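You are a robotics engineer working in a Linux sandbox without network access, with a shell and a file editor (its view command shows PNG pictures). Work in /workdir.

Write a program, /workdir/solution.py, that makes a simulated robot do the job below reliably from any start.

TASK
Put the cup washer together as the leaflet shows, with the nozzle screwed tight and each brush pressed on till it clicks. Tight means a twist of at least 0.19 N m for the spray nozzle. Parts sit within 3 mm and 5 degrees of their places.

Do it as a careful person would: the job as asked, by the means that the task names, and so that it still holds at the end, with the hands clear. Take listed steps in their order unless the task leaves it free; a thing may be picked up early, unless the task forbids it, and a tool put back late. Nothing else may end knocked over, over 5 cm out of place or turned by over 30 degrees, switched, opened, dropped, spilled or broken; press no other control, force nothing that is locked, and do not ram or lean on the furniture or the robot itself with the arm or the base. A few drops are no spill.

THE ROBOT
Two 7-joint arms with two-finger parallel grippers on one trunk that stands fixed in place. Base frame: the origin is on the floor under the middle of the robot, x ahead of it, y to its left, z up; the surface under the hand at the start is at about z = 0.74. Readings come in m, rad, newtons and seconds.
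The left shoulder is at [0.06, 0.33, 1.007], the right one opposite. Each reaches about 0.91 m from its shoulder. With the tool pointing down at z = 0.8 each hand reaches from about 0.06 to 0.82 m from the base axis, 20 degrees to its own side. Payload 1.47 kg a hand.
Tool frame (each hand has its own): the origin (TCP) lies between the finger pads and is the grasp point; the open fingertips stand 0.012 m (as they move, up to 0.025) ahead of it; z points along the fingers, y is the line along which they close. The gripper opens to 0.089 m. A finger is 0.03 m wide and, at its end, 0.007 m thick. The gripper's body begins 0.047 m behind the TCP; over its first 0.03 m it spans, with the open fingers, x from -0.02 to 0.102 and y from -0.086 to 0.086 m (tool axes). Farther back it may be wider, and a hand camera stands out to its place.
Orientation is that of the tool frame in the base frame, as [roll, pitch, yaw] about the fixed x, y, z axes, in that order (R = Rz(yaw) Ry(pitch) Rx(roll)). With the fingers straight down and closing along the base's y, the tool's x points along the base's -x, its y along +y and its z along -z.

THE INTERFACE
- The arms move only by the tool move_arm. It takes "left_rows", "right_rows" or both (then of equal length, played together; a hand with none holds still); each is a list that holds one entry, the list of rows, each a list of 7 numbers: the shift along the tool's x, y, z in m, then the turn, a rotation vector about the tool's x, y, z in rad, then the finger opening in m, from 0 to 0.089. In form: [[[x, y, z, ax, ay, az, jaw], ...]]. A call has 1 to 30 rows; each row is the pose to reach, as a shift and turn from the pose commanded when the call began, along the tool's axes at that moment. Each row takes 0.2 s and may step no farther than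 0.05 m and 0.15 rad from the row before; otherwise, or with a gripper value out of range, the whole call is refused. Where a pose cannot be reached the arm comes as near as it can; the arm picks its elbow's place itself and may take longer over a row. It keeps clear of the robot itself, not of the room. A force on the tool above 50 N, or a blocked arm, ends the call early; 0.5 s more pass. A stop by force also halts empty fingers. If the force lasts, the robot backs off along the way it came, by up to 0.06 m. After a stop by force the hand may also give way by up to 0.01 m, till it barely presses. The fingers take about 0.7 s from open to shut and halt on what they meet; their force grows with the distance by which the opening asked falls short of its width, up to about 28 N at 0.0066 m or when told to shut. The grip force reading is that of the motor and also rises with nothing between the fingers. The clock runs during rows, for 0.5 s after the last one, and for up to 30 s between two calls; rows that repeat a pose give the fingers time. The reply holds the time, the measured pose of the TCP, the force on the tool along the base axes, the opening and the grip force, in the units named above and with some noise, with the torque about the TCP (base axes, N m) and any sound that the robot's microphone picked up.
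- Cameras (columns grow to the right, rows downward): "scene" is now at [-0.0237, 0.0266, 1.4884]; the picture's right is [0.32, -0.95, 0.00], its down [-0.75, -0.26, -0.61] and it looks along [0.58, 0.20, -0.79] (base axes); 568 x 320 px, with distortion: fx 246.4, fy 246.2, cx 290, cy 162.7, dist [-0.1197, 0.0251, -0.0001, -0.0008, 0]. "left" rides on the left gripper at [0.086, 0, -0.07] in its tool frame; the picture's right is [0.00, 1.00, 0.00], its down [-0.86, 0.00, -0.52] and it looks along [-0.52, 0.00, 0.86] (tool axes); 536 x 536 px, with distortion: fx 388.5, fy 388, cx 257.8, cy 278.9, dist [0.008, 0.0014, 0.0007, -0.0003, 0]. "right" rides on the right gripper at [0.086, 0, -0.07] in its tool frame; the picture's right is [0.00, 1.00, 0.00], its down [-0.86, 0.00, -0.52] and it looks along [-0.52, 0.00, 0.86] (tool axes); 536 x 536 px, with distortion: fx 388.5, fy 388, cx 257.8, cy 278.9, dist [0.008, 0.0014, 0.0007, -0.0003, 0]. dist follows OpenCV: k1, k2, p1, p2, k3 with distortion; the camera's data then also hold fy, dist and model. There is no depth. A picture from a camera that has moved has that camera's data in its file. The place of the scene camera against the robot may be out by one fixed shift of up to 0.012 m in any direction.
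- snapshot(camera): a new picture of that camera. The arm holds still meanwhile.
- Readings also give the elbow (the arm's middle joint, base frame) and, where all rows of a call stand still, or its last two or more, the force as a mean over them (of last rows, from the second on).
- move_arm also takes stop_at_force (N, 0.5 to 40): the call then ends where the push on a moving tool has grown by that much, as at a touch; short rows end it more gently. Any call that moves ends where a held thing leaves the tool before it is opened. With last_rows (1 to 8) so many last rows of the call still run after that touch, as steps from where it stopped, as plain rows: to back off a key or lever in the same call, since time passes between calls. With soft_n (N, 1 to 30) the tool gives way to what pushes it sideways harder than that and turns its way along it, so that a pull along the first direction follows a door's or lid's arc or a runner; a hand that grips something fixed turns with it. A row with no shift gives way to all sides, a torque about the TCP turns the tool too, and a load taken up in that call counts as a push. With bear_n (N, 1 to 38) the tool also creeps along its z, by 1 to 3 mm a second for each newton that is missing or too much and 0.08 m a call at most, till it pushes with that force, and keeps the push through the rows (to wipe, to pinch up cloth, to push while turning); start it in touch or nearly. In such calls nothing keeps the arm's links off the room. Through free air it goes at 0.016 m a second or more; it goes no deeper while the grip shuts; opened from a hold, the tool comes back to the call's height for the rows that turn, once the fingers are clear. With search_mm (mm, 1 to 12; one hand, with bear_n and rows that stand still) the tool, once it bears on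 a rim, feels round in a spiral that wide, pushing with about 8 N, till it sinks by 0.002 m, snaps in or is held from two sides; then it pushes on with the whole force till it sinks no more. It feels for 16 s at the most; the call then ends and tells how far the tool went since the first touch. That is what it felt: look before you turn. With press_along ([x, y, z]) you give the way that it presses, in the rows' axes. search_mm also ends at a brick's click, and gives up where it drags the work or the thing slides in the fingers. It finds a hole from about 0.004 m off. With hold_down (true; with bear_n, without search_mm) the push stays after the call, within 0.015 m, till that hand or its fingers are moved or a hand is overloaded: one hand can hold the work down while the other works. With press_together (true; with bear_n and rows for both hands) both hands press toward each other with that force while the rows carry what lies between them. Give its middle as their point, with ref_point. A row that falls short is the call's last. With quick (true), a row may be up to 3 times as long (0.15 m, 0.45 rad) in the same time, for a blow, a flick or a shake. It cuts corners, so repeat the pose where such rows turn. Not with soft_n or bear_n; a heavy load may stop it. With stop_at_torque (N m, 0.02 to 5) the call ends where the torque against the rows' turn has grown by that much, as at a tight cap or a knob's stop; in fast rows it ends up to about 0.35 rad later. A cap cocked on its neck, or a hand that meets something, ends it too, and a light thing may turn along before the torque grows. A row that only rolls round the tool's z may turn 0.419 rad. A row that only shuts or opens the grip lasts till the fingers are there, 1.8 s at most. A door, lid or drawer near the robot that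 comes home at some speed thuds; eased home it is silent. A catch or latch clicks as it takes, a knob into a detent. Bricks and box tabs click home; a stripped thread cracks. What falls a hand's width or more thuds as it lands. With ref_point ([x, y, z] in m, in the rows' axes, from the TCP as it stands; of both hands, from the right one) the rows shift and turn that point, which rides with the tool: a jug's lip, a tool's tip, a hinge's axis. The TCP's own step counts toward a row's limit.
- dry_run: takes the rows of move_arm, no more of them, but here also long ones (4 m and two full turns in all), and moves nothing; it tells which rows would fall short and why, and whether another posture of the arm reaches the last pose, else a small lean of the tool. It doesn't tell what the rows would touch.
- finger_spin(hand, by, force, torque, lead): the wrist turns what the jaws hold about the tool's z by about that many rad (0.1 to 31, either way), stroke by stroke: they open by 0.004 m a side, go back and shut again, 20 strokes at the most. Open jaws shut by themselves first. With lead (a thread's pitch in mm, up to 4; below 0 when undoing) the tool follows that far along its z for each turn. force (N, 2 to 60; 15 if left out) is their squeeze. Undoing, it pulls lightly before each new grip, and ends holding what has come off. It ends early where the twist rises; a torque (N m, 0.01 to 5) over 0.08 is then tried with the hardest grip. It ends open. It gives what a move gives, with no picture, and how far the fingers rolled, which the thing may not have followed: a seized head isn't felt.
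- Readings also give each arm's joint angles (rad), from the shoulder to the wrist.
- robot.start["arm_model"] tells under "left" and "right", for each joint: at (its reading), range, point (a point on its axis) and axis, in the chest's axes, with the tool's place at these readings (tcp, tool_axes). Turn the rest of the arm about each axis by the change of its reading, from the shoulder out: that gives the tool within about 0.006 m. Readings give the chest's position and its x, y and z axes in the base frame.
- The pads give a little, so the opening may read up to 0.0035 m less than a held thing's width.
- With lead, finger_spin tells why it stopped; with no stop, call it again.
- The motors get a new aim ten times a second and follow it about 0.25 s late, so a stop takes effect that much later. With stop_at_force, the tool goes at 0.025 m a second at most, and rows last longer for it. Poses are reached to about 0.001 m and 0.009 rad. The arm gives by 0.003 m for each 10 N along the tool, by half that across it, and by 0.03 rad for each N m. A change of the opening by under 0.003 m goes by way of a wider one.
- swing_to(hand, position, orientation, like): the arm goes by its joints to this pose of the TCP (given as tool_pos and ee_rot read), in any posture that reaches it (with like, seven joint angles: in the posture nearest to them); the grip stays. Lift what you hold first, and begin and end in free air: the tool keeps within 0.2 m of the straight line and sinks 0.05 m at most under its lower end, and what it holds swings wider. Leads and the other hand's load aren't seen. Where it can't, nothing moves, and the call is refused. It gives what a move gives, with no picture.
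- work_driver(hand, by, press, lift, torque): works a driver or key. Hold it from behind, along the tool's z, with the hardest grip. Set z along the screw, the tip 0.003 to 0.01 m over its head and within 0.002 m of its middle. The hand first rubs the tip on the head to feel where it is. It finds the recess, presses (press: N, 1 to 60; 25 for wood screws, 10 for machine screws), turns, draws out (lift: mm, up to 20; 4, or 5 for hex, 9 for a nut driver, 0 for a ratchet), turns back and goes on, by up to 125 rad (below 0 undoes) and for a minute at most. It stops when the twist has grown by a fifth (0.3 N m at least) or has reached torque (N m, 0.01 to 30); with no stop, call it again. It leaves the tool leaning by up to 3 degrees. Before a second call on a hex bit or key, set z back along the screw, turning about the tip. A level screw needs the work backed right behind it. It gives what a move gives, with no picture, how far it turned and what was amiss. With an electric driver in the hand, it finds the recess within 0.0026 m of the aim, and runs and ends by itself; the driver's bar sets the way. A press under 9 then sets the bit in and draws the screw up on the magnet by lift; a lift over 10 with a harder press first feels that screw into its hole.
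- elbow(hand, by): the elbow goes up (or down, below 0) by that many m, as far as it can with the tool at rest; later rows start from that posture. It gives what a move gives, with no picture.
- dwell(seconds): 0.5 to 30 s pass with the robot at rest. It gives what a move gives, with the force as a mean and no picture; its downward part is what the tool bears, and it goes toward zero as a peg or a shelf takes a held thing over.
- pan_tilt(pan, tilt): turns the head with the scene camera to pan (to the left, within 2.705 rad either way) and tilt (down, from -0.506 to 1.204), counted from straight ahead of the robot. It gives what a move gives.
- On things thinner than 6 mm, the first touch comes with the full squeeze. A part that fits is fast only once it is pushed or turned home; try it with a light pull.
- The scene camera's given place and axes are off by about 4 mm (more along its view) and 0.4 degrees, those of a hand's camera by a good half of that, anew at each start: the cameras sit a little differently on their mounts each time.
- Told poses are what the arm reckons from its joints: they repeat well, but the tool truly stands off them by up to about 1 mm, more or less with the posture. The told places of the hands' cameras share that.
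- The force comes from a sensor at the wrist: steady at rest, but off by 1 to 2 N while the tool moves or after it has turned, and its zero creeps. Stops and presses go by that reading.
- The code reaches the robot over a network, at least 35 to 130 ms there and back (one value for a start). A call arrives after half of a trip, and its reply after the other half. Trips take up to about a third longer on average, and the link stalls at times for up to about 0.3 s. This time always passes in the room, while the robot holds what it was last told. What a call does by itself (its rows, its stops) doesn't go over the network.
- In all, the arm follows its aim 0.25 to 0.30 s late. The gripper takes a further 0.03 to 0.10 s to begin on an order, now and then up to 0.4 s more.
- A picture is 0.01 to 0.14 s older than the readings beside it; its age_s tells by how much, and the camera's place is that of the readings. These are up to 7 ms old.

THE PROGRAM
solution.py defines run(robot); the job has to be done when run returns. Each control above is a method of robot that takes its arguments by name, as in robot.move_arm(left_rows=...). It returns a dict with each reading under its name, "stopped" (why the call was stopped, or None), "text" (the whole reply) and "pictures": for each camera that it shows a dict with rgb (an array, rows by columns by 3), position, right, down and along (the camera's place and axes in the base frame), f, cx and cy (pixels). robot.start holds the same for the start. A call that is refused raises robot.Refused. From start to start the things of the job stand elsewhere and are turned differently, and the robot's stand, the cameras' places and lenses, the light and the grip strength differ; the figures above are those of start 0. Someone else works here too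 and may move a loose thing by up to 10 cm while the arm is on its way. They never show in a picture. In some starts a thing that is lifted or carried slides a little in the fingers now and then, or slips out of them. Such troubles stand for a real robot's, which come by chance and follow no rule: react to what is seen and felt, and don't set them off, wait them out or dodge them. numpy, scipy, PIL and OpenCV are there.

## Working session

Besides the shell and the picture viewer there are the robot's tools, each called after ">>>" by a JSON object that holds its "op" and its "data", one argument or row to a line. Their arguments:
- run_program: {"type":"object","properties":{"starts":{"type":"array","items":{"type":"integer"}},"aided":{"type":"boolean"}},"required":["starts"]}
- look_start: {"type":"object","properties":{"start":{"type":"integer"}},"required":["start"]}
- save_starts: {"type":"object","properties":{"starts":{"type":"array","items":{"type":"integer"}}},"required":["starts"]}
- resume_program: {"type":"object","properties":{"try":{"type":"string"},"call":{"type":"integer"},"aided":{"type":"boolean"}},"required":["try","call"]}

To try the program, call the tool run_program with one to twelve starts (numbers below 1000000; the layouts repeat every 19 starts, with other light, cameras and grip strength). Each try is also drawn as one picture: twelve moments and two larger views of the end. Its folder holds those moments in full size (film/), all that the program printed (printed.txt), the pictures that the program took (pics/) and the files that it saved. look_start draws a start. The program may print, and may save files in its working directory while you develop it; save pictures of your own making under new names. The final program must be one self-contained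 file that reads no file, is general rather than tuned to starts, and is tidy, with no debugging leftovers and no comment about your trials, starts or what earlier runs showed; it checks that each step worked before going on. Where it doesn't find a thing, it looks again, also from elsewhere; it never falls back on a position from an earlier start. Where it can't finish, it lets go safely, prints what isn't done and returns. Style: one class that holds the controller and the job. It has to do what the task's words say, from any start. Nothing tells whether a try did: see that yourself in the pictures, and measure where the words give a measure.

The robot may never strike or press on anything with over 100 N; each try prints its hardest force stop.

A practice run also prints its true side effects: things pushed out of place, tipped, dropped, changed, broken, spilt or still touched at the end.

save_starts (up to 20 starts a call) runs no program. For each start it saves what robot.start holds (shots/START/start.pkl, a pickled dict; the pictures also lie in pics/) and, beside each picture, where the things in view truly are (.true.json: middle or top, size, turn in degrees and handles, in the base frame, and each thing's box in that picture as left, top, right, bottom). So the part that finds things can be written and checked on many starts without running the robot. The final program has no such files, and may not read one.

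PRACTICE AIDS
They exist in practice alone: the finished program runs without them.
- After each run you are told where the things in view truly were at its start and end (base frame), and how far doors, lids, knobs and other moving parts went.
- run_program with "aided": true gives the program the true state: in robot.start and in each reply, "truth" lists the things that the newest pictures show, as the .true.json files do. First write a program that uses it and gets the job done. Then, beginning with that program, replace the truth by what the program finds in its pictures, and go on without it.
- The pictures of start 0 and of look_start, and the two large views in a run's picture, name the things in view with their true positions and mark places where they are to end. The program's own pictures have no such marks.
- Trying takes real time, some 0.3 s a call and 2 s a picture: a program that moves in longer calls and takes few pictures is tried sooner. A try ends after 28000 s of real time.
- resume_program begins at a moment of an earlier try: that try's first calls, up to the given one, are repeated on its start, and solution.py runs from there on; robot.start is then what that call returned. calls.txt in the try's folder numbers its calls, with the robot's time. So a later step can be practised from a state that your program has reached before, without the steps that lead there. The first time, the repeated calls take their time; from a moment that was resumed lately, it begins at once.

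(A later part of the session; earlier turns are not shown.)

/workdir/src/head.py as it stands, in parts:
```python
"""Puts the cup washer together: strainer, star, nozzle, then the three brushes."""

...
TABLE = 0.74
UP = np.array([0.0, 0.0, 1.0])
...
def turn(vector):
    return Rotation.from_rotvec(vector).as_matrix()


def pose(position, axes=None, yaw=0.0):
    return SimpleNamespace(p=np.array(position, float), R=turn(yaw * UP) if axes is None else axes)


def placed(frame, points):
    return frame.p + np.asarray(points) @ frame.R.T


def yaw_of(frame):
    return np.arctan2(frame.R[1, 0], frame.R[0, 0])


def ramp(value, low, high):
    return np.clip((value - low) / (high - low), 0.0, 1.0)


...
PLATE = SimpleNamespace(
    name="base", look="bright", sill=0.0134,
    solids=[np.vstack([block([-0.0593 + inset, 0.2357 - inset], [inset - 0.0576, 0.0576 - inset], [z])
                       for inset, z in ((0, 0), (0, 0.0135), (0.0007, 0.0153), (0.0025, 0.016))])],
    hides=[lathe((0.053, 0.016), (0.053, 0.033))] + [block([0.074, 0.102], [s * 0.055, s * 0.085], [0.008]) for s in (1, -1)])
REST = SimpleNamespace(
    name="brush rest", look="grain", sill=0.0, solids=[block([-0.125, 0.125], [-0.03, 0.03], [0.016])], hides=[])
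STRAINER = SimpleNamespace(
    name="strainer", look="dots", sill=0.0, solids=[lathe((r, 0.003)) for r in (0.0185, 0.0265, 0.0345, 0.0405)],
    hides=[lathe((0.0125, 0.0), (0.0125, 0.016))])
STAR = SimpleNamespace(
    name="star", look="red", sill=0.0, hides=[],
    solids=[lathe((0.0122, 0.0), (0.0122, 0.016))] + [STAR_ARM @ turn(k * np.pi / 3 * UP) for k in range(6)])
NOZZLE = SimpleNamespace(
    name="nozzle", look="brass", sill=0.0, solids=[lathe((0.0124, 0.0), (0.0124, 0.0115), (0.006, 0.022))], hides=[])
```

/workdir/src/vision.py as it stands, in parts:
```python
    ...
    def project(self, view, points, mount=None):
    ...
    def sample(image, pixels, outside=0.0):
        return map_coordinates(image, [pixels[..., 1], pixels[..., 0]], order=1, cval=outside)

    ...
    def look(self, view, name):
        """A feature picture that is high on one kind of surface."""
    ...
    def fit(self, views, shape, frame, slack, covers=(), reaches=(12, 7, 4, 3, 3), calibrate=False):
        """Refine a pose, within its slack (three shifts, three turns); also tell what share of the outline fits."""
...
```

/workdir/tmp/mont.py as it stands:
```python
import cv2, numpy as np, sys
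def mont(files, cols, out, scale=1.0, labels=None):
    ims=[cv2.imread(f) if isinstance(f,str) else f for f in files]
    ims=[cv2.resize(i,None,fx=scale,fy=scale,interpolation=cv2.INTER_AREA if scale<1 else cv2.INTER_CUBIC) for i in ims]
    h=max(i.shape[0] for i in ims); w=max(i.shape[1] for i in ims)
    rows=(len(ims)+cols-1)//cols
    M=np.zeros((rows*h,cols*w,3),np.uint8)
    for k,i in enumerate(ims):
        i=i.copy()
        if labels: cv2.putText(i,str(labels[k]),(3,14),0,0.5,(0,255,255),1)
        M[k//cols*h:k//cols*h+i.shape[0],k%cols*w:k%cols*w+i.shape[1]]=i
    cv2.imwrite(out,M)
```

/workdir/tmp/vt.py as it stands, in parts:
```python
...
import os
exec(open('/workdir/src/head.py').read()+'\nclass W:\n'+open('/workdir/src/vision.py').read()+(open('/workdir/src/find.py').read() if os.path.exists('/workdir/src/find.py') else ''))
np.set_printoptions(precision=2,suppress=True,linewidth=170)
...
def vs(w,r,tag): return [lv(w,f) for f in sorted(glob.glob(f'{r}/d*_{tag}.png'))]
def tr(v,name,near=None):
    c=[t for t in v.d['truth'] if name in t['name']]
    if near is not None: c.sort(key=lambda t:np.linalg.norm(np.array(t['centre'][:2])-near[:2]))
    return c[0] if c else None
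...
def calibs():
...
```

View /workdir/tmp/a.png

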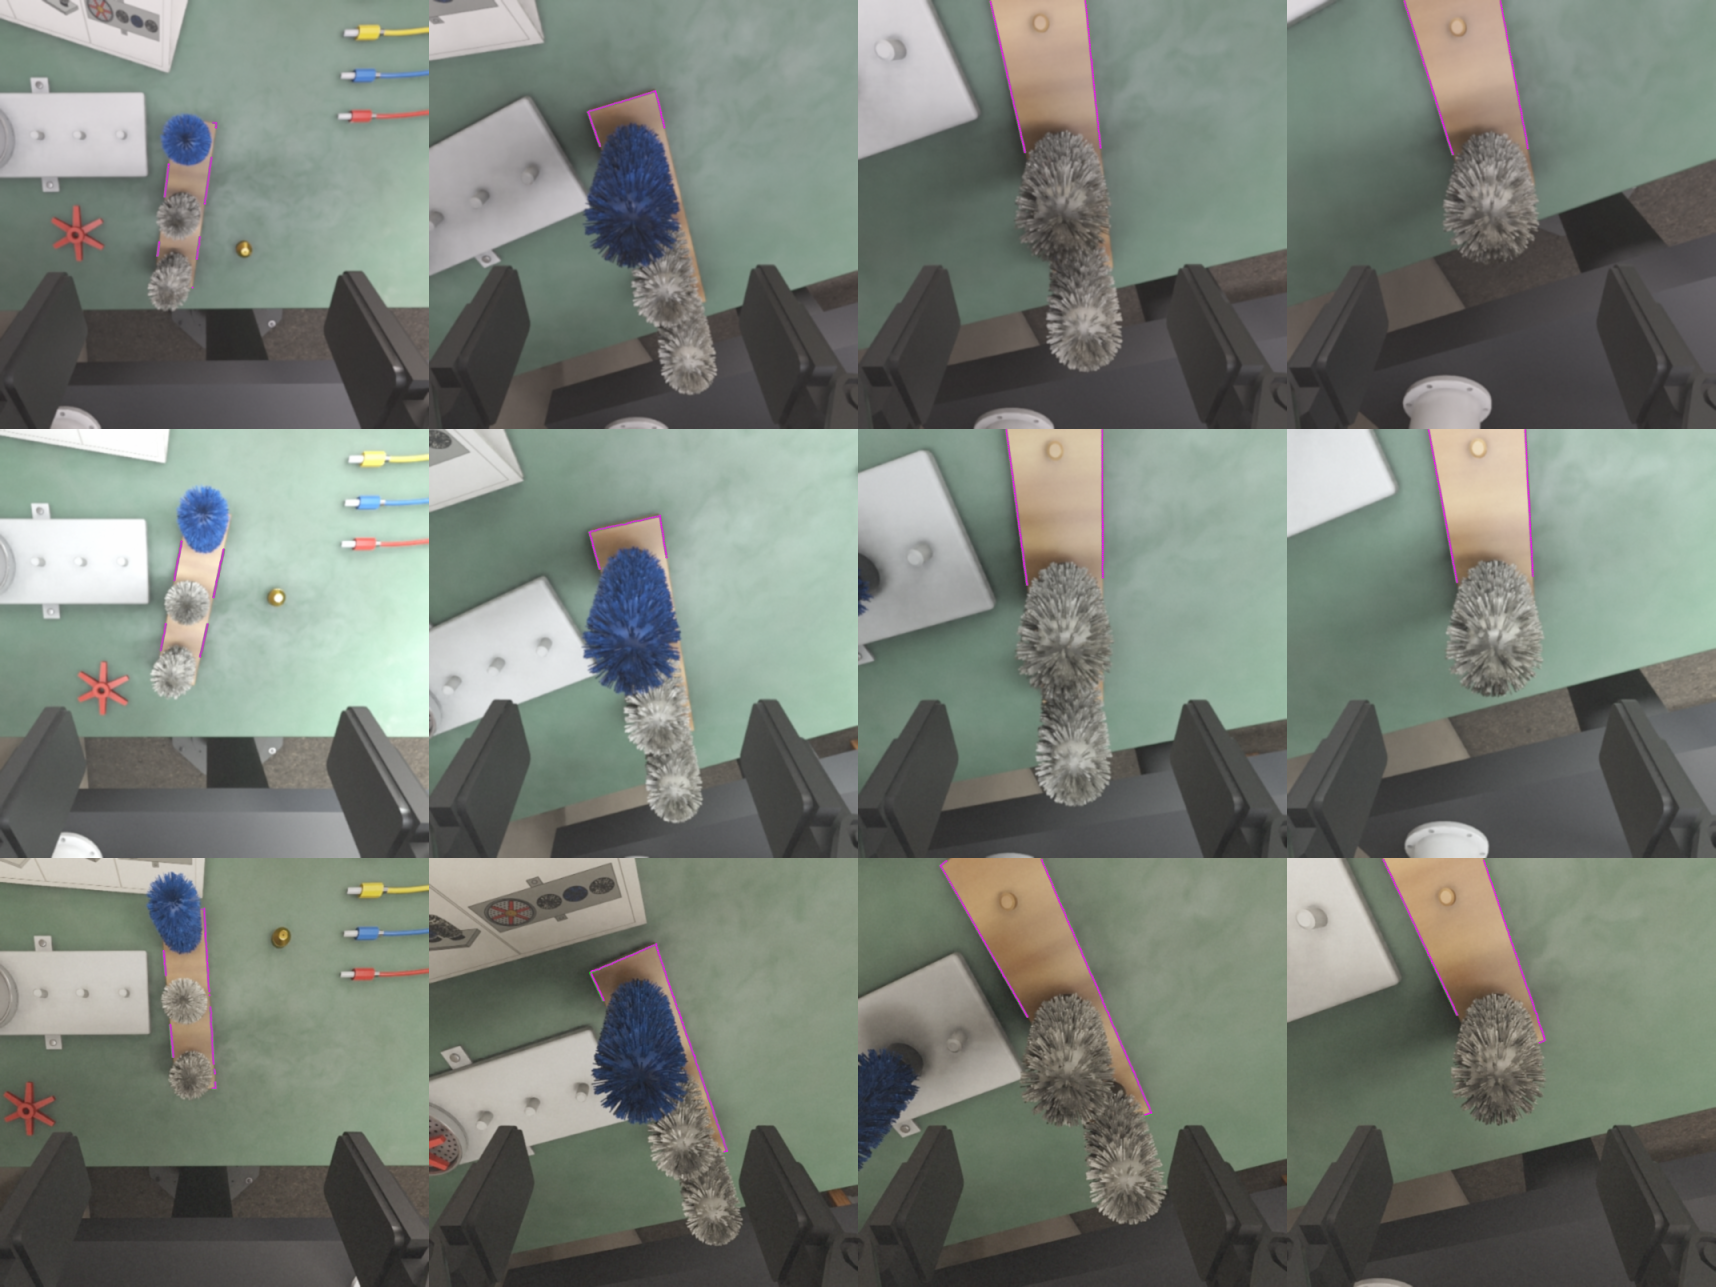

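```bash
cd /workdir && python3 - <<'EOF'
s=open('src/head.py').read()
s=s.replace('name="base", look="bright",','name="base", colour="pale", level=0.016, cell=0.004, turns=np.arange(0, 180, 3), look="bright",')
s=s.replace('name="brush rest", look','name="brush rest", colour="wood", level=0.016, cell=0.002, turns=np.arange(0, 180, 3),\n    look')
s=s.replace('name="strainer", look','name="strainer", colour="dots", level=0.003, cell=0.001, turns=[0],\n    look')
s=s.replace('name="star", look','name="star", colour="red", level=0.007, cell=0.002, turns=np.arange(0, 60, 5),\n    look')
s=s.replace('name="nozzle", look','name="nozzle", colour="brass", level=0.013, cell=0.001, turns=[0],\n    look')
open('src/head.py','w').write(s)
EOF
cat > src/find.py <<'EOF'

    # ------------------------------------------------------------------ finding things

    def top_view(self, views, look, centre, half, level, cell):
        """A feature as seen from straight above at one height: the grid, its highest value, and where it was seen."""
        steps = np.arange(-half, half, cell)
        grid = np.stack(np.meshgrid(centre[0] + steps, centre[1] + steps, [TABLE + level], indexing="ij"), -1)[:, :, 0]
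        value, seen = np.zeros((2, len(steps), len(steps)), np.float32)
        for view in views:
            pixels = self.project(view, grid)
            clear = self.sample(1 - view.fingers, pixels)
            value, seen = np.maximum(value, clear * self.sample(self.look(view, look), pixels)), np.maximum(seen, clear)
        return grid, value, seen

    @staticmethod
    def stencil(shape, yaw):
        """The shape's footprint and the border around it, as two masks."""
        size = int(np.ceil((max(np.linalg.norm(s[:, :2], axis=1).max() for s in shape.solids) + 0.012) / shape.cell))
        inside = np.zeros((2 * size + 1, 2 * size + 1), np.float32)
        for solid in shape.solids:
            flat = (solid @ turn(yaw * UP).T)[:, 1::-1] / shape.cell + size
            hull = cv2.convexHull(np.int32(np.round(16 * flat)))
            if shape.look == "dots":
                cv2.polylines(inside, [hull], True, 1, 2, shift=4)
            else:
                cv2.fillConvexPoly(inside, hull, 1, shift=4)
        gap = distance_transform_edt(inside == 0) * shape.cell
        return inside, np.float32((gap > 0.001) & (gap < 0.011))

    def seek(self, views, shape, centre, half, lift=0.0):
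        """The level pose near centre at which the shape's footprint best matches its colour."""
        grid, value, seen = self.top_view(views, shape.colour, centre, half, shape.level + lift, shape.cell)
        best = pose(centre)
        best.score = -1.0
        for yaw in np.radians(shape.turns):
            inside, border = self.stencil(shape, yaw)

            def mean(image, mask):
                return cv2.filter2D(image, -1, mask / mask.sum(), borderType=cv2.BORDER_CONSTANT)

            score = mean(value, inside) - mean(value + 0.2 * (1 - seen), border)
            index = np.unravel_index(np.argmax(score), score.shape)
            if score[index] > best.score:
                best = pose([*grid[index][:2], TABLE + lift], yaw=yaw)
                best.score = float(score[index])
        return best
EOF
cd tmp && cat > t8.py <<'EOF'
from vt import *
import time
for r,w in calibs():
    w.mount=w.mount*0
    S=vs(w,r,'survey'); o=[]; t0=time.time(); post=np.array(S[0].d['post'])
    f=w.seek(S[:1],PLATE,np.array([0.56,0.28,0]),0.36); e=min(np.linalg.norm(placed(f,[x,0,0])[:2]-post) for x in (0,0.1764))
    o.append('plate %.0f s%.2f y%d'%(e*1000,f.score,np.degrees(yaw_of(f))))
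    for shape,n in ((STRAINER,'strainer'),(STAR,'star'),(NOZZLE,'nozzle')):
        T=[tr(v,n) for v in S if tr(v,n)]; q=[]
        for v in S:
            f=w.seek([v],shape,v.place,0.33); q.append('%3.0f/%.2f'%(np.linalg.norm(f.p[:2]-T[0]['centre'][:2])*1000 if T else -1,f.score))
        o.append(n[:4]+' '+' '.join(q))
    T=[tr(v,'rest') for v in S if tr(v,'rest')][0]
    f=w.seek(S,REST,S[2].place,0.33); o.append('rest %.0f/%.2f y%.0f'%(np.linalg.norm(f.p[:2]-T['centre'][:2])*1000,f.score,(np.degrees(yaw_of(f))-T['yaw'])%180-90))
    print(r[-7:],' | '.join(o),'%.1fs'%(time.time()-t0))
    if r[-2:] in('t8','t2'):
        ims=[np.uint8(255*np.clip(w.top_view(S,k,post+[-0.03,-0.2],0.45,0.01,0.002)[1],0,1))[::-1,::-1,None].repeat(3,2) for k in('table','pale','wood','red','brass','blue','dots')]
        globals().setdefault('all_',[]).extend(ims+[ims[0]*0])
mont(all_,4,'/workdir/tmp/a.png',0.9)
EOF
python3 t8.py
```

```text
_start3 plate 7 s0.89 y89 | stra   4/0.24   3/0.23 551/0.09 | star   4/0.79   3/0.82   3/0.84 | nozz   3/0.93   1/0.94 741/0.60 | rest 11/0.57 y0 4.1s
_start0 plate 2 s0.80 y89 | stra   4/0.10 405/0.13 351/0.07 | star   5/0.83   3/0.85   2/0.84 | nozz   6/0.92 198/0.38   5/0.88 | rest 7/0.57 y0 3.7s
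start10 plate 1 s0.91 y89 | stra   2/0.28   2/0.27 386/0.09 | star   3/0.87   4/0.85   2/0.79 | nozz   6/0.92   6/0.94   3/0.90 | rest 8/0.53 y0 3.7s
start11 plate 7 s0.91 y89 | stra   5/0.26   4/0.24 433/0.11 | star   6/0.80   4/0.82   2/0.69 | nozz   9/0.93   8/0.90 286/0.78 | rest 15/0.52 y1 3.8s
start12 plate 2 s0.90 y89 | stra   1/0.16   1/0.16 296/0.08 | star   2/0.87   1/0.88   1/0.87 | nozz   1/0.88   1/0.88   1/0.93 | rest 2/0.58 y2 2.8s
start13 plate 1 s0.92 y89 | stra 517/0.09 449/0.09 452/0.07 | star   2/0.86   2/0.84   1/0.83 | nozz   3/0.59   4/0.62   2/0.81 | rest 7/0.61 y2 2.6s
_start2 plate 6 s0.91 y89 | stra   5/0.12   5/0.13 341/0.07 | star   4/0.86   5/0.86   4/0.88 | nozz   6/0.84 177/0.49   5/0.68 | rest 8/0.63 y0 3.4s
_start4 plate 6 s0.85 y89 | stra 217/0.10   5/0.09 379/0.08 | star   5/0.84   5/0.85   5/0.87 | nozz   4/0.74   5/0.65   6/0.86 | rest 5/0.61 y1 2.8s
_start5 plate 3 s0.91 y89 | stra   2/0.19   3/0.20 423/0.07 | star   4/0.84   3/0.86   5/0.84 | nozz 215/0.42 215/0.47   1/0.92 | rest 2/0.62 y-1 3.4s
_start6 plate 3 s0.87 y89 | stra   3/0.14   2/0.14 406/0.10 | star   1/0.83   1/0.80   4/0.85 | nozz   2/0.82   3/0.89   5/0.92 | rest 4/0.60 y1 3.3s
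_start7 plate 3 s0.87 y89 | stra   3/0.14   4/0.12 383/0.07 | star   4/0.84   4/0.84   3/0.86 | nozz   4/0.85   6/0.89 541/0.77 | rest 9/0.60 y1 2.9s
_start8 plate 1 s0.91 y89 | stra 389/0.12 425/0.11 358/0.08 | star   2/0.85   3/0.84   2/0.84 | nozz 183/0.34 238/0.39 194/0.68 | rest 5/0.59 y0 3.5s
_start9 plate 2 s0.88 y89 | stra   2/0.22   3/0.23 392/0.09 | star   3/0.83   4/0.82   2/0.83 | nozz   5/0.91  81/0.46   3/0.92 | rest 9/0.55 y1 3.3s
```

View /workdir/tmp/a.png

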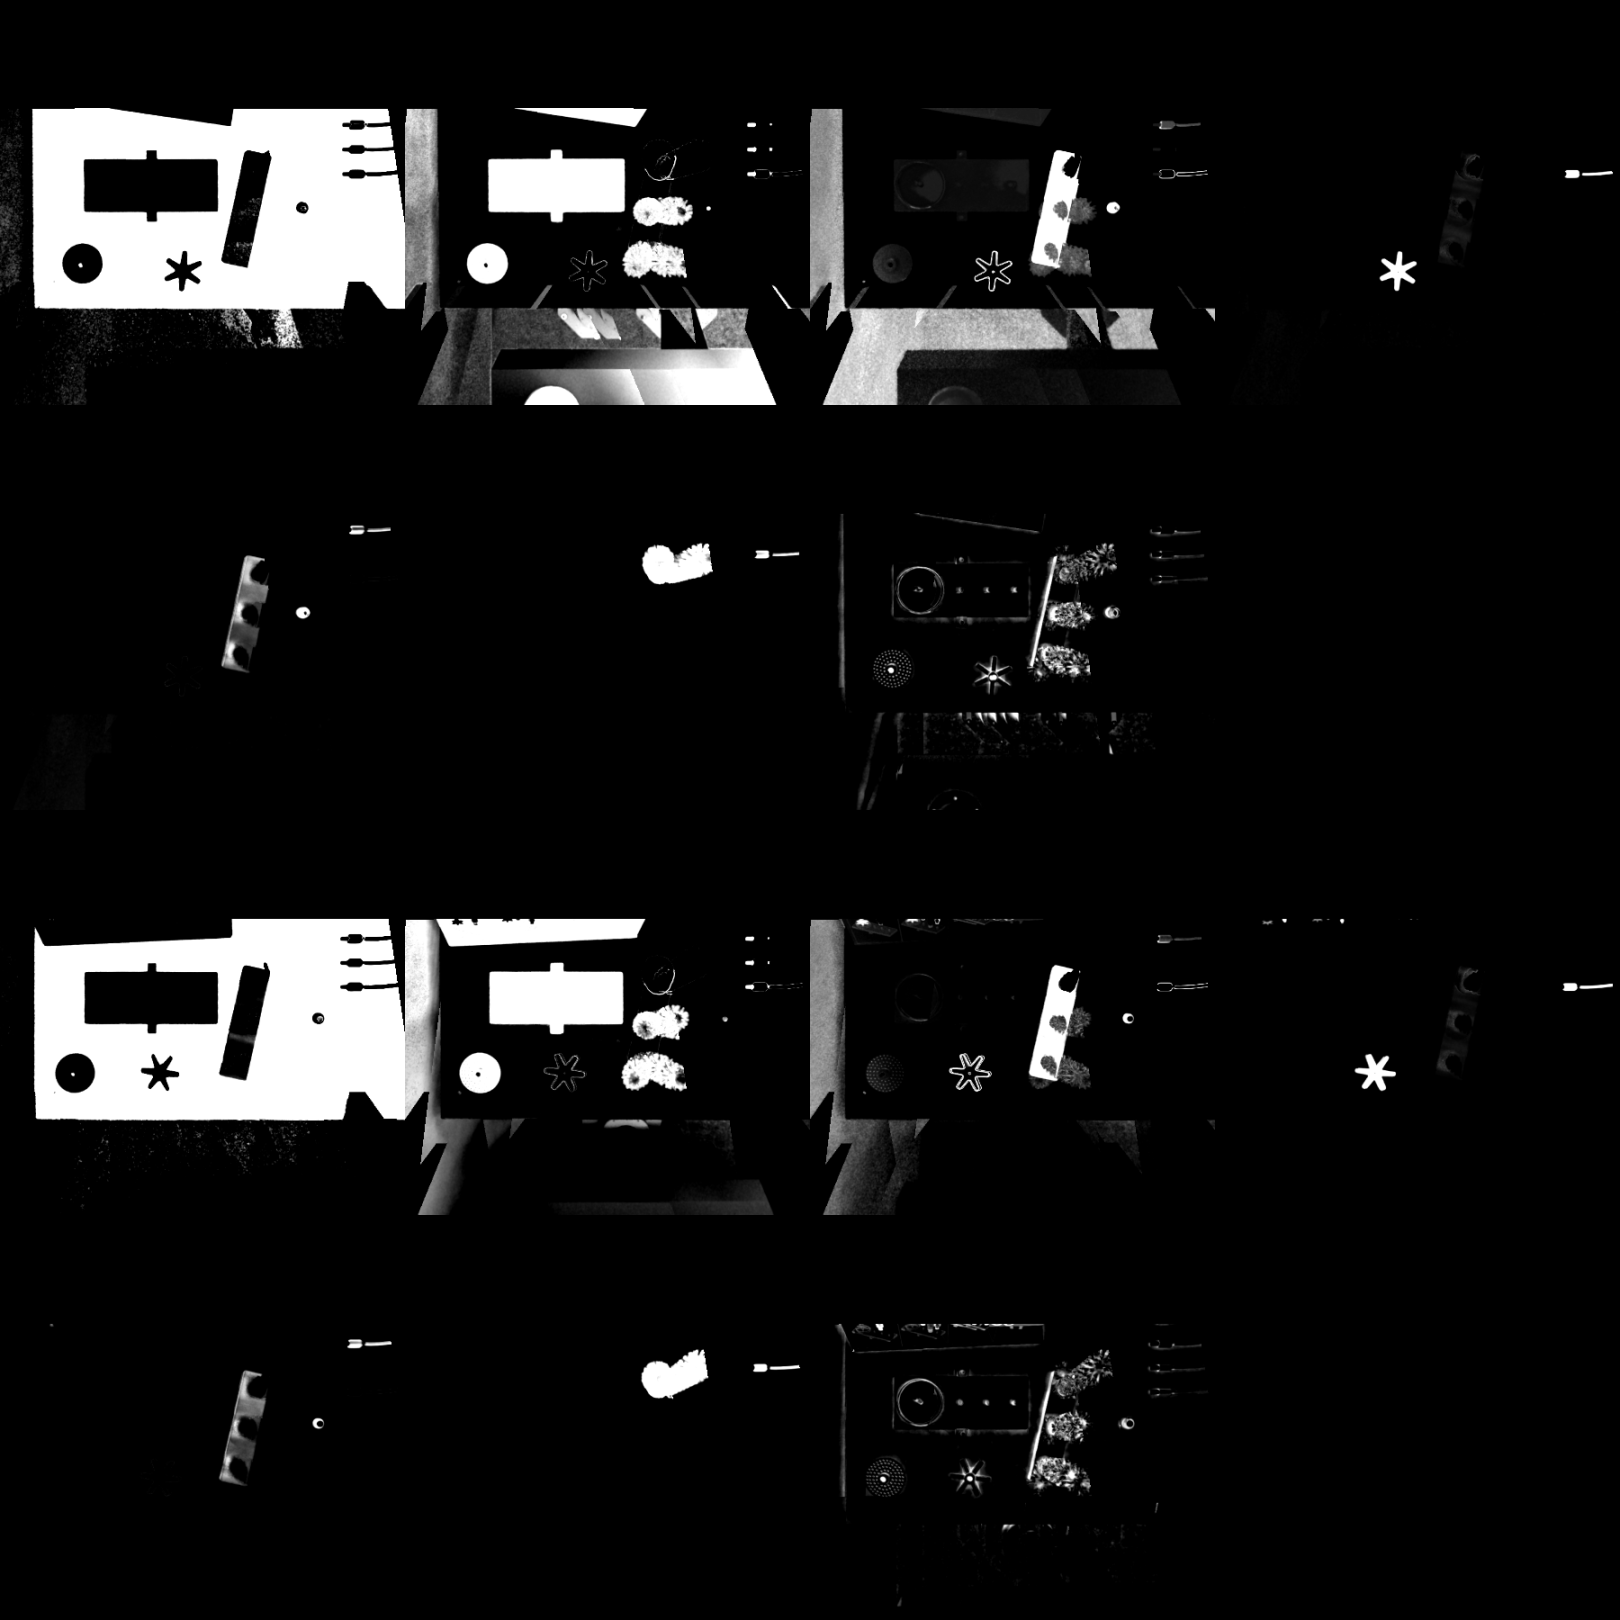

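```bash
cd /workdir && python3 - <<'EOF'
s=open('src/find.py').read()
a=s.index('    @staticmethod\n    def stencil')
s=s[:a]+'''    @staticmethod
    def stencil(shape, yaw):
        """The shape's footprint and the border around it, as two averaging kernels."""
        size = int(np.ceil((max(np.linalg.norm(s[:, :2], axis=1).max() for s in shape.solids) + 0.014) / shape.cell))
        inside = np.zeros((2 * size + 1, 2 * size + 1), np.float32)
        for solid in shape.solids:
            flat = (solid @ turn(yaw * UP).T)[:, 1::-1] / shape.cell + size
            hull = cv2.convexHull(np.int32(np.round(16 * flat)))
            if shape is STRAINER:
                cv2.polylines(inside, [hull], True, 1, 2, shift=4)
            else:
                cv2.fillConvexPoly(inside, hull, 1, shift=4)
        gap = distance_transform_edt(inside == 0) * shape.cell
        border = np.float32((gap > 0) & (gap < 0.0035) if shape is STRAINER else (gap > 0.003) & (gap < 0.013))
        return inside / inside.sum(), border / border.sum()

    def seek(self, views, shape, centre, half, lift=0.0, shun=()):
        """The level pose near centre at which the shape's footprint best matches its colour, with a score up to 1."""
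        grid, value, seen = self.top_view(views, shape.colour, centre, half, shape.level + lift, shape.cell)
        allowed = np.ones(value.shape, bool)
        for spot in shun:
            allowed &= np.linalg.norm(grid[..., :2] - spot[:2], axis=2) > 0.025
        best = pose(centre)
        best.score = -1.0
        for yaw in np.radians(shape.turns):
            inside, border = self.stencil(shape, yaw)
            within = cv2.filter2D(value, -1, inside, borderType=cv2.BORDER_CONSTANT)
            around = cv2.filter2D(value + 0.1 * (1 - seen), -1, border, borderType=cv2.BORDER_CONSTANT)
            if shape is STRAINER:
                score = 1.5 * (within - around) / (within + around + 0.08)
            else:
                score = within - around * (3 if shape is NOZZLE else 1)
            index = np.unravel_index(np.argmax(score * allowed), score.shape)
            if score[index] > best.score:
                best = pose([*grid[index][:2], TABLE + lift], yaw=yaw)
                best.score = float(score[index])
        return best

    def orifice(self, view, frame):
        """Shift a nozzle's pose sideways onto its dark spray hole; the hole's contrast becomes the pose's quality."""
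        top = placed(frame, [0, 0, NOZZLE.height])
        steps = np.arange(-0.008, 0.00801, 0.0002)
        grid = top + steps[:, None, None] * frame.R[:, 0] + steps[None, :, None] * frame.R[:, 1]
        patch = np.log(self.sample(view.rgb[..., :2].mean(2), self.project(view, grid)) + 6)
        core = cv2.GaussianBlur(patch, (0, 0), 3)
        rim = [np.roll(core, (int(round(13 * np.cos(a))), int(round(13 * np.sin(a)))), (0, 1))
               for a in np.arange(12) * np.pi / 6]
        near = np.hypot(steps[:, None], steps[None, :]) < 0.005
        contrast = ((np.min(rim, 0) + np.mean(rim, 0)) / 2 - core) * near
        index = np.unravel_index(np.argmax(contrast), contrast.shape)
        moved = pose(frame.p + grid[index] - top, frame.R)
        moved.quality = float(ramp(contrast[index], 0.05, 0.35) * ramp(frame.quality, 0.05, 0.25))
        return moved

    def measure(self, view, shape, frame, slack):
        """Fit a small part in a close picture; the quality runs from 0 to 1."""
        found = self.fit([view], shape, frame, slack)
        if shape is STRAINER:
            found.quality = min(1.0, found.quality / 0.4)
        return self.orifice(view, found) if shape is NOZZLE else found
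'''
open('src/find.py','w').write(s)
s=open('src/head.py').read()
s=s.replace('name="nozzle",','name="nozzle", height=0.022,')
open('src/head.py','w').write(s)
EOF
cd tmp && sed -i 's/^    if r\[-2:\] in(.t8.,.t2.):/    if 0:/; s/^mont(all_.*//' t8.py && python3 t8.py | cut -d'|' -f2,4,5; cat > t9.py <<'EOF'
from vt import *
name=sys.argv[1]; shape,h={'strainer':(STRAINER,0.008),'star':(STAR,0.008),'nozzle':(NOZZLE,0.011)}[name]
rng=np.random.default_rng(0)
for r,w in calibs():
    o=[]
    for tag in ('hover','near','grip','lift','over','down','done'):
        V=vs(w,r,f'{name}_{tag}')
        if not V or (tag in('grip','lift','over','down') and V[-1].d['width']<0.01): continue
        v=V[-1]; t=tr(v,name)
        if not t: continue
        P=np.array(t['centre'])-[0,0,h]
        f0=w.seek([v],shape,P+[.03,.02,0],0.13,P[2]-TABLE) if tag in('hover','near','done') else pose(P+[*rng.normal(0,0.001,2),0],yaw=np.radians(t['yaw']))
        free=[.004,.004,.002,.03,.03,.1*(name=='star')] if name!='nozzle' else [.004,.004,0,0,0,0]
        f=w.measure(v,shape,f0,free)
        o.append('%s %s s%.1f q%.1f'%(tag[0],np.round((f.p-P)[:2]*1000,1),getattr(f0,'score',0),f.quality))
    print(r[-7:],'|'.join(o))
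EOF
python3 t9.py nozzle;  python3 t9.py strainer | cut -d'|' -f1,2,6,7; python3 t9.py star | cut -d'|' -f1,2,6,7
```

```text
 stra   4/0.86   3/0.85 194/0.21 | nozz   3/0.94   1/0.96 740/0.58 | rest 8/0.64 y0 3.2s
 stra   4/0.73   3/0.73 247/0.18 | nozz   6/0.94 126/0.10   5/0.89 | rest 6/0.67 y0 3.7s
 stra   2/0.83   2/0.88 231/0.20 | nozz   7/0.95   7/0.96   3/0.90 | rest 6/0.66 y0 3.8s
 stra   5/0.84   4/0.83 128/0.18 | nozz   9/0.94   8/0.91 286/0.74 | rest 13/0.58 y1 3.5s
 stra   1/0.77   1/0.74 226/0.20 | nozz   1/0.89   1/0.89   1/0.93 | rest 2/0.67 y2 4.1s
 stra   3/0.61   3/0.60 265/0.17 | nozz   3/0.59   4/0.62   2/0.81 | rest 5/0.68 y-1 3.8s
 stra   5/0.71   5/0.75 270/0.20 | nozz   6/0.86 177/0.12   5/0.68 | rest 7/0.73 y0 3.1s
 stra   5/0.42   5/0.66   5/0.42 | nozz   4/0.75   5/0.65   6/0.86 | rest 5/0.69 y1 3.6s
 stra   2/0.81   3/0.81 180/0.16 | nozz 246/0.17 155/0.19   1/0.92 | rest 2/0.72 y-1 3.6s
 stra   3/0.75   2/0.76 206/0.19 | nozz   2/0.82   3/0.89   5/0.93 | rest 4/0.67 y1 3.0s
 stra   3/0.75   4/0.73 230/0.19 | nozz   4/0.85   6/0.89 541/0.74 | rest 7/0.71 y1 3.5s
 stra   2/0.67   2/0.62 154/0.18 | nozz 193/0.16 238/0.20 194/0.65 | rest 5/0.70 y0 5.1s
 stra   2/0.83   3/0.84 192/0.20 | nozz   5/0.92  81/0.12   3/0.92 | rest 8/0.64 y1 4.8s
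_start3 h [-0.3 -0.5] s0.9 q1.0|n [-0.1 -0.2] s0.9 q1.0|g [-0.3  0.7] s0.0 q1.0|l [ 0.2 -0.5] s0.0 q1.0|o [ 0.6 -0.5] s0.0 q1.0|d [ 0.6 -1. ] s0.0 q1.0|d [-0.1 -0.3] s1.0 q1.0
_start0 h [-0.  -0.3] s1.0 q1.0|n [-0.3  0.1] s0.9 q1.0|g [-0.4  0.2] s0.0 q1.0|l [0.  0.7] s0.0 q1.0|o [-0.2  0.8] s0.0 q1.0|d [-0.4 -0.2] s0.0 q1.0|d [-0.6  0.9] s1.0 q1.0
start10 h [0.7 2.4] s0.9 q1.0|n [0.6 2.5] s0.9 q1.0|g [1.2 2.8] s0.0 q1.0|l [0.7 2.7] s0.0 q1.0|o [-2.6  1.1] s0.0 q1.0|d [-2.9  1.3] s0.0 q1.0|d [0.1 2.4] s0.9 q1.0
start11 h [ 0.  -1.2] s0.9 q1.0|n [-0.  -1.1] s0.9 q1.0|g [ 0.3 -1.3] s0.0 q1.0|l [ 0.1 -0.6] s0.0 q1.0|o [-0.3 -0.8] s0.0 q1.0|d [-0.  -1.3] s0.0 q1.0|d [-1.   0.1] s0.9 q1.0
start12 
start13 h [ 0.6 -0.7] s0.8 q1.0|n [ 0.7 -0.4] s0.9 q1.0
_start2 h [0.1 0.7] s0.9 q1.0|n [-0.4  0.5] s0.8 q1.0|g [ 0.2 -0.2] s0.0 q1.0|l [0.4 0.6] s0.0 q1.0|o [0.6 0.3] s0.0 q1.0|d [0.4 0.3] s0.0 q1.0|d [0.6 1.1] s1.0 q1.0
_start4 h [ 0.  -0.7] s0.8 q1.0|n [ 0.1 -0.7] s0.9 q1.0|g [ 0.6 -1.2] s0.0 q1.0|l [-0.1 -0.5] s0.0 q1.0|o [ 0.7 -1.3] s0.0 q1.0|d [ 0.6 -0.6] s0.0 q1.0|d [0.4 0.3] s0.6 q1.0
_start5 h [-1.5 -0.8] s0.9 q1.0|n [-1.1 -1. ] s0.9 q1.0|g [-1.1 -1.4] s0.0 q1.0|l [-0.9 -0.9] s0.0 q1.0|o [-0.2  0.1] s0.0 q1.0|d [-0.2 -0.2] s0.0 q1.0|d [0.6 0.2] s0.6 q1.0
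_start6 
_start7 h [-0.3  0.5] s0.9 q1.0|n [-0.2  0.1] s0.9 q1.0|g [ 0.1 -0.7] s0.0 q1.0|l [ 0.6 -0.2] s0.0 q1.0|o [ 0.4 -0.6] s0.0 q1.0|d [-0.2  0.4] s0.0 q1.0|d [0.2 1.7] s1.0 q1.0
_start8 h [ 0.4 -0. ] s0.8 q1.0|n [ 0.3 -0.4] s0.9 q1.0|g [ 0.3 -0.5] s0.0 q1.0|l [ 0.5 -0.5] s0.0 q1.0
_start9 h [-1.1 -1.1] s0.9 q1.0|n [-0.9 -1.5] s0.9 q1.0|g [-0.5 -1.8] s0.0 q1.0|l [-0.6 -1.6] s0.0 q1.0|o [-0.4 -1.6] s0.0 q1.0|d [-0.4 -2. ] s0.0 q1.0|d [ 0.9 -0.9] s0.5 q1.0
_start3 h [0.4 0.6] s0.9 q1.0|n [0.4 1.2] s0.9 q1.0|d [0. 1.] s0.0 q1.0|d [-0.3  0.2] s0.8 q1.0
_start0 h [-0.6  0.6] s1.0 q1.0|n [-0.5  0.3] s0.8 q1.0|d [-0.5  0.6] s0.0 q1.0|d [-0.9  0.7] s0.9 q1.0
start10 h [-0.3  1.8] s1.0 q1.0|n [-0.4  1.8] s0.9 q1.0|d [0.7 2.1] s0.0 q1.0|d [0.6 2.3] s0.9 q1.0
start11 h [-0.6 -0. ] s1.0 q1.0|n [-0.8 -0.1] s0.9 q1.0|d [-1.   0.2] s0.0 q1.0|d [-0.8 -0. ] s0.9 q1.0
start12 h [0.  0.4] s1.0 q1.0|n [0.3 0.4] s0.8 q1.0
start13 h [0.1 0.6] s1.0 q0.9|n [0.1 0.5] s0.9 q1.0|d [-0.6  0.1] s0.0 q0.9|d [-0.6 -0.6] s0.8 q1.0
_start2 h [1.  1.1] s1.0 q1.0|n [1.2 1.3] s0.9 q1.0|d [1.2 1.6] s0.0 q0.9|d [0.7 0.8] s0.9 q1.0
_start4 h [0.3 0.3] s1.0 q1.0|n [0.3 0.4] s0.9 q1.0|d [-0.3  0.6] s0.0 q0.9|d [-0.3  0.3] s0.9 q1.0
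_start5 h [1.  0.6] s1.0 q1.0|n [0.9 0.8] s0.9 q1.0|d [0.1 1.1] s0.0 q1.0|d [0.1 0.4] s0.9 q1.0
_start6 h [-1.1  0.1] s1.0 q1.0|n [-1.   0.8] s0.9 q1.0|d [-1.2  0.7] s0.0 q1.0|d [-0.3 -0.3] s0.8 q1.0
_start7 h [-0.5  1.6] s0.9 q1.0|n [-0.3  1.8] s0.8 q1.0|d [-0.4  2. ] s0.0 q1.0|d [-0.6  1.9] s0.9 q1.0
_start8 h [-0.   1.1] s1.0 q1.0|n [0.3 1.1] s0.9 q1.0|d [0.2 0.5] s0.0 q0.9|d [0.3 0.5] s0.9 q1.0
_start9 h [-1.  -0.3] s1.0 q1.0|n [-1.  -0.1] s0.9 q1.0|d [-0.9 -0.1] s0.0 q1.0|d [-0.7 -0.4] s0.9 q1.0
_start3 h [ 0.2 -0.1] s0.9 q1.0|n [ 0.4 -0.1] s0.9 q1.0|d [-0.2 -0.8] s0.0 q0.9|d [-0.4 -1. ] s0.9 q1.0
_start0 h [ 0.  -0.1] s1.0 q1.0|n [-0.  0.] s0.9 q1.0|d [ 0.7 -1.2] s0.0 q0.9|d [ 0.9 -1.1] s0.9 q1.0
start10 h [0.5 1.4] s0.9 q1.0|n [0.5 1.3] s0.8 q1.0|d [0.7 1. ] s0.0 q0.9|d [0.7 0.8] s0.9 q1.0
start11 h [-0.1 -0.2] s0.9 q1.0|n [-0.4 -0.4] s0.9 q1.0|d [-0.6 -0.3] s0.0 q0.9|d [-0.2 -0.9] s0.9 q1.0
start12 
start13 h [ 0.1 -0.4] s0.9 q1.0|n [ 0.1 -0.1] s0.9 q1.0|d [ 0.1 -1.3] s0.0 q0.9|d [ 0.5 -1.3] s0.9 q1.0
_start2 h [1.4 0.9] s0.9 q1.0|n [1.5 1.1] s0.9 q1.0|d [ 0.8 -0. ] s0.0 q0.9|d [ 0.9 -0.1] s0.9 q1.0
_start4 h [-0.2  0.7] s1.0 q1.0|n [-0.3  1. ] s0.9 q1.0|d [ 0.7 -1.4] s0.0 q0.9|d [ 1.3 -1.5] s0.9 q0.9
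_start5 h [ 0.5 -0.3] s0.9 q1.0|n [ 0.9 -0.4] s0.9 q1.0|d [ 0.4 -1.1] s0.0 q0.9|d [ 0.5 -1.4] s0.9 q1.0
_start6 h [-1.   0.6] s0.9 q1.0|n [-0.8  0.8] s0.9 q1.0
_start7 h [-0.9  1. ] s0.9 q1.0|n [-0.7  1. ] s0.9 q1.0|d [-0.2  0.6] s0.0 q1.0|d [-0.6  0.5] s0.9 q1.0
_start8 h [0.1 0.7] s0.9 q1.0|n [0.4 0.5] s0.8 q1.0|d [-0.3 -0.7] s0.0 q0.8|d [-0.1 -0.6] s0.9 q0.9
_start9 h [-1.  -0.5] s0.9 q1.0|n [-1.1 -0.6] s0.8 q1.0|d [-0.3 -1.5] s0.0 q0.9|d [ 0.  -1.5] s0.9 q1.0
```

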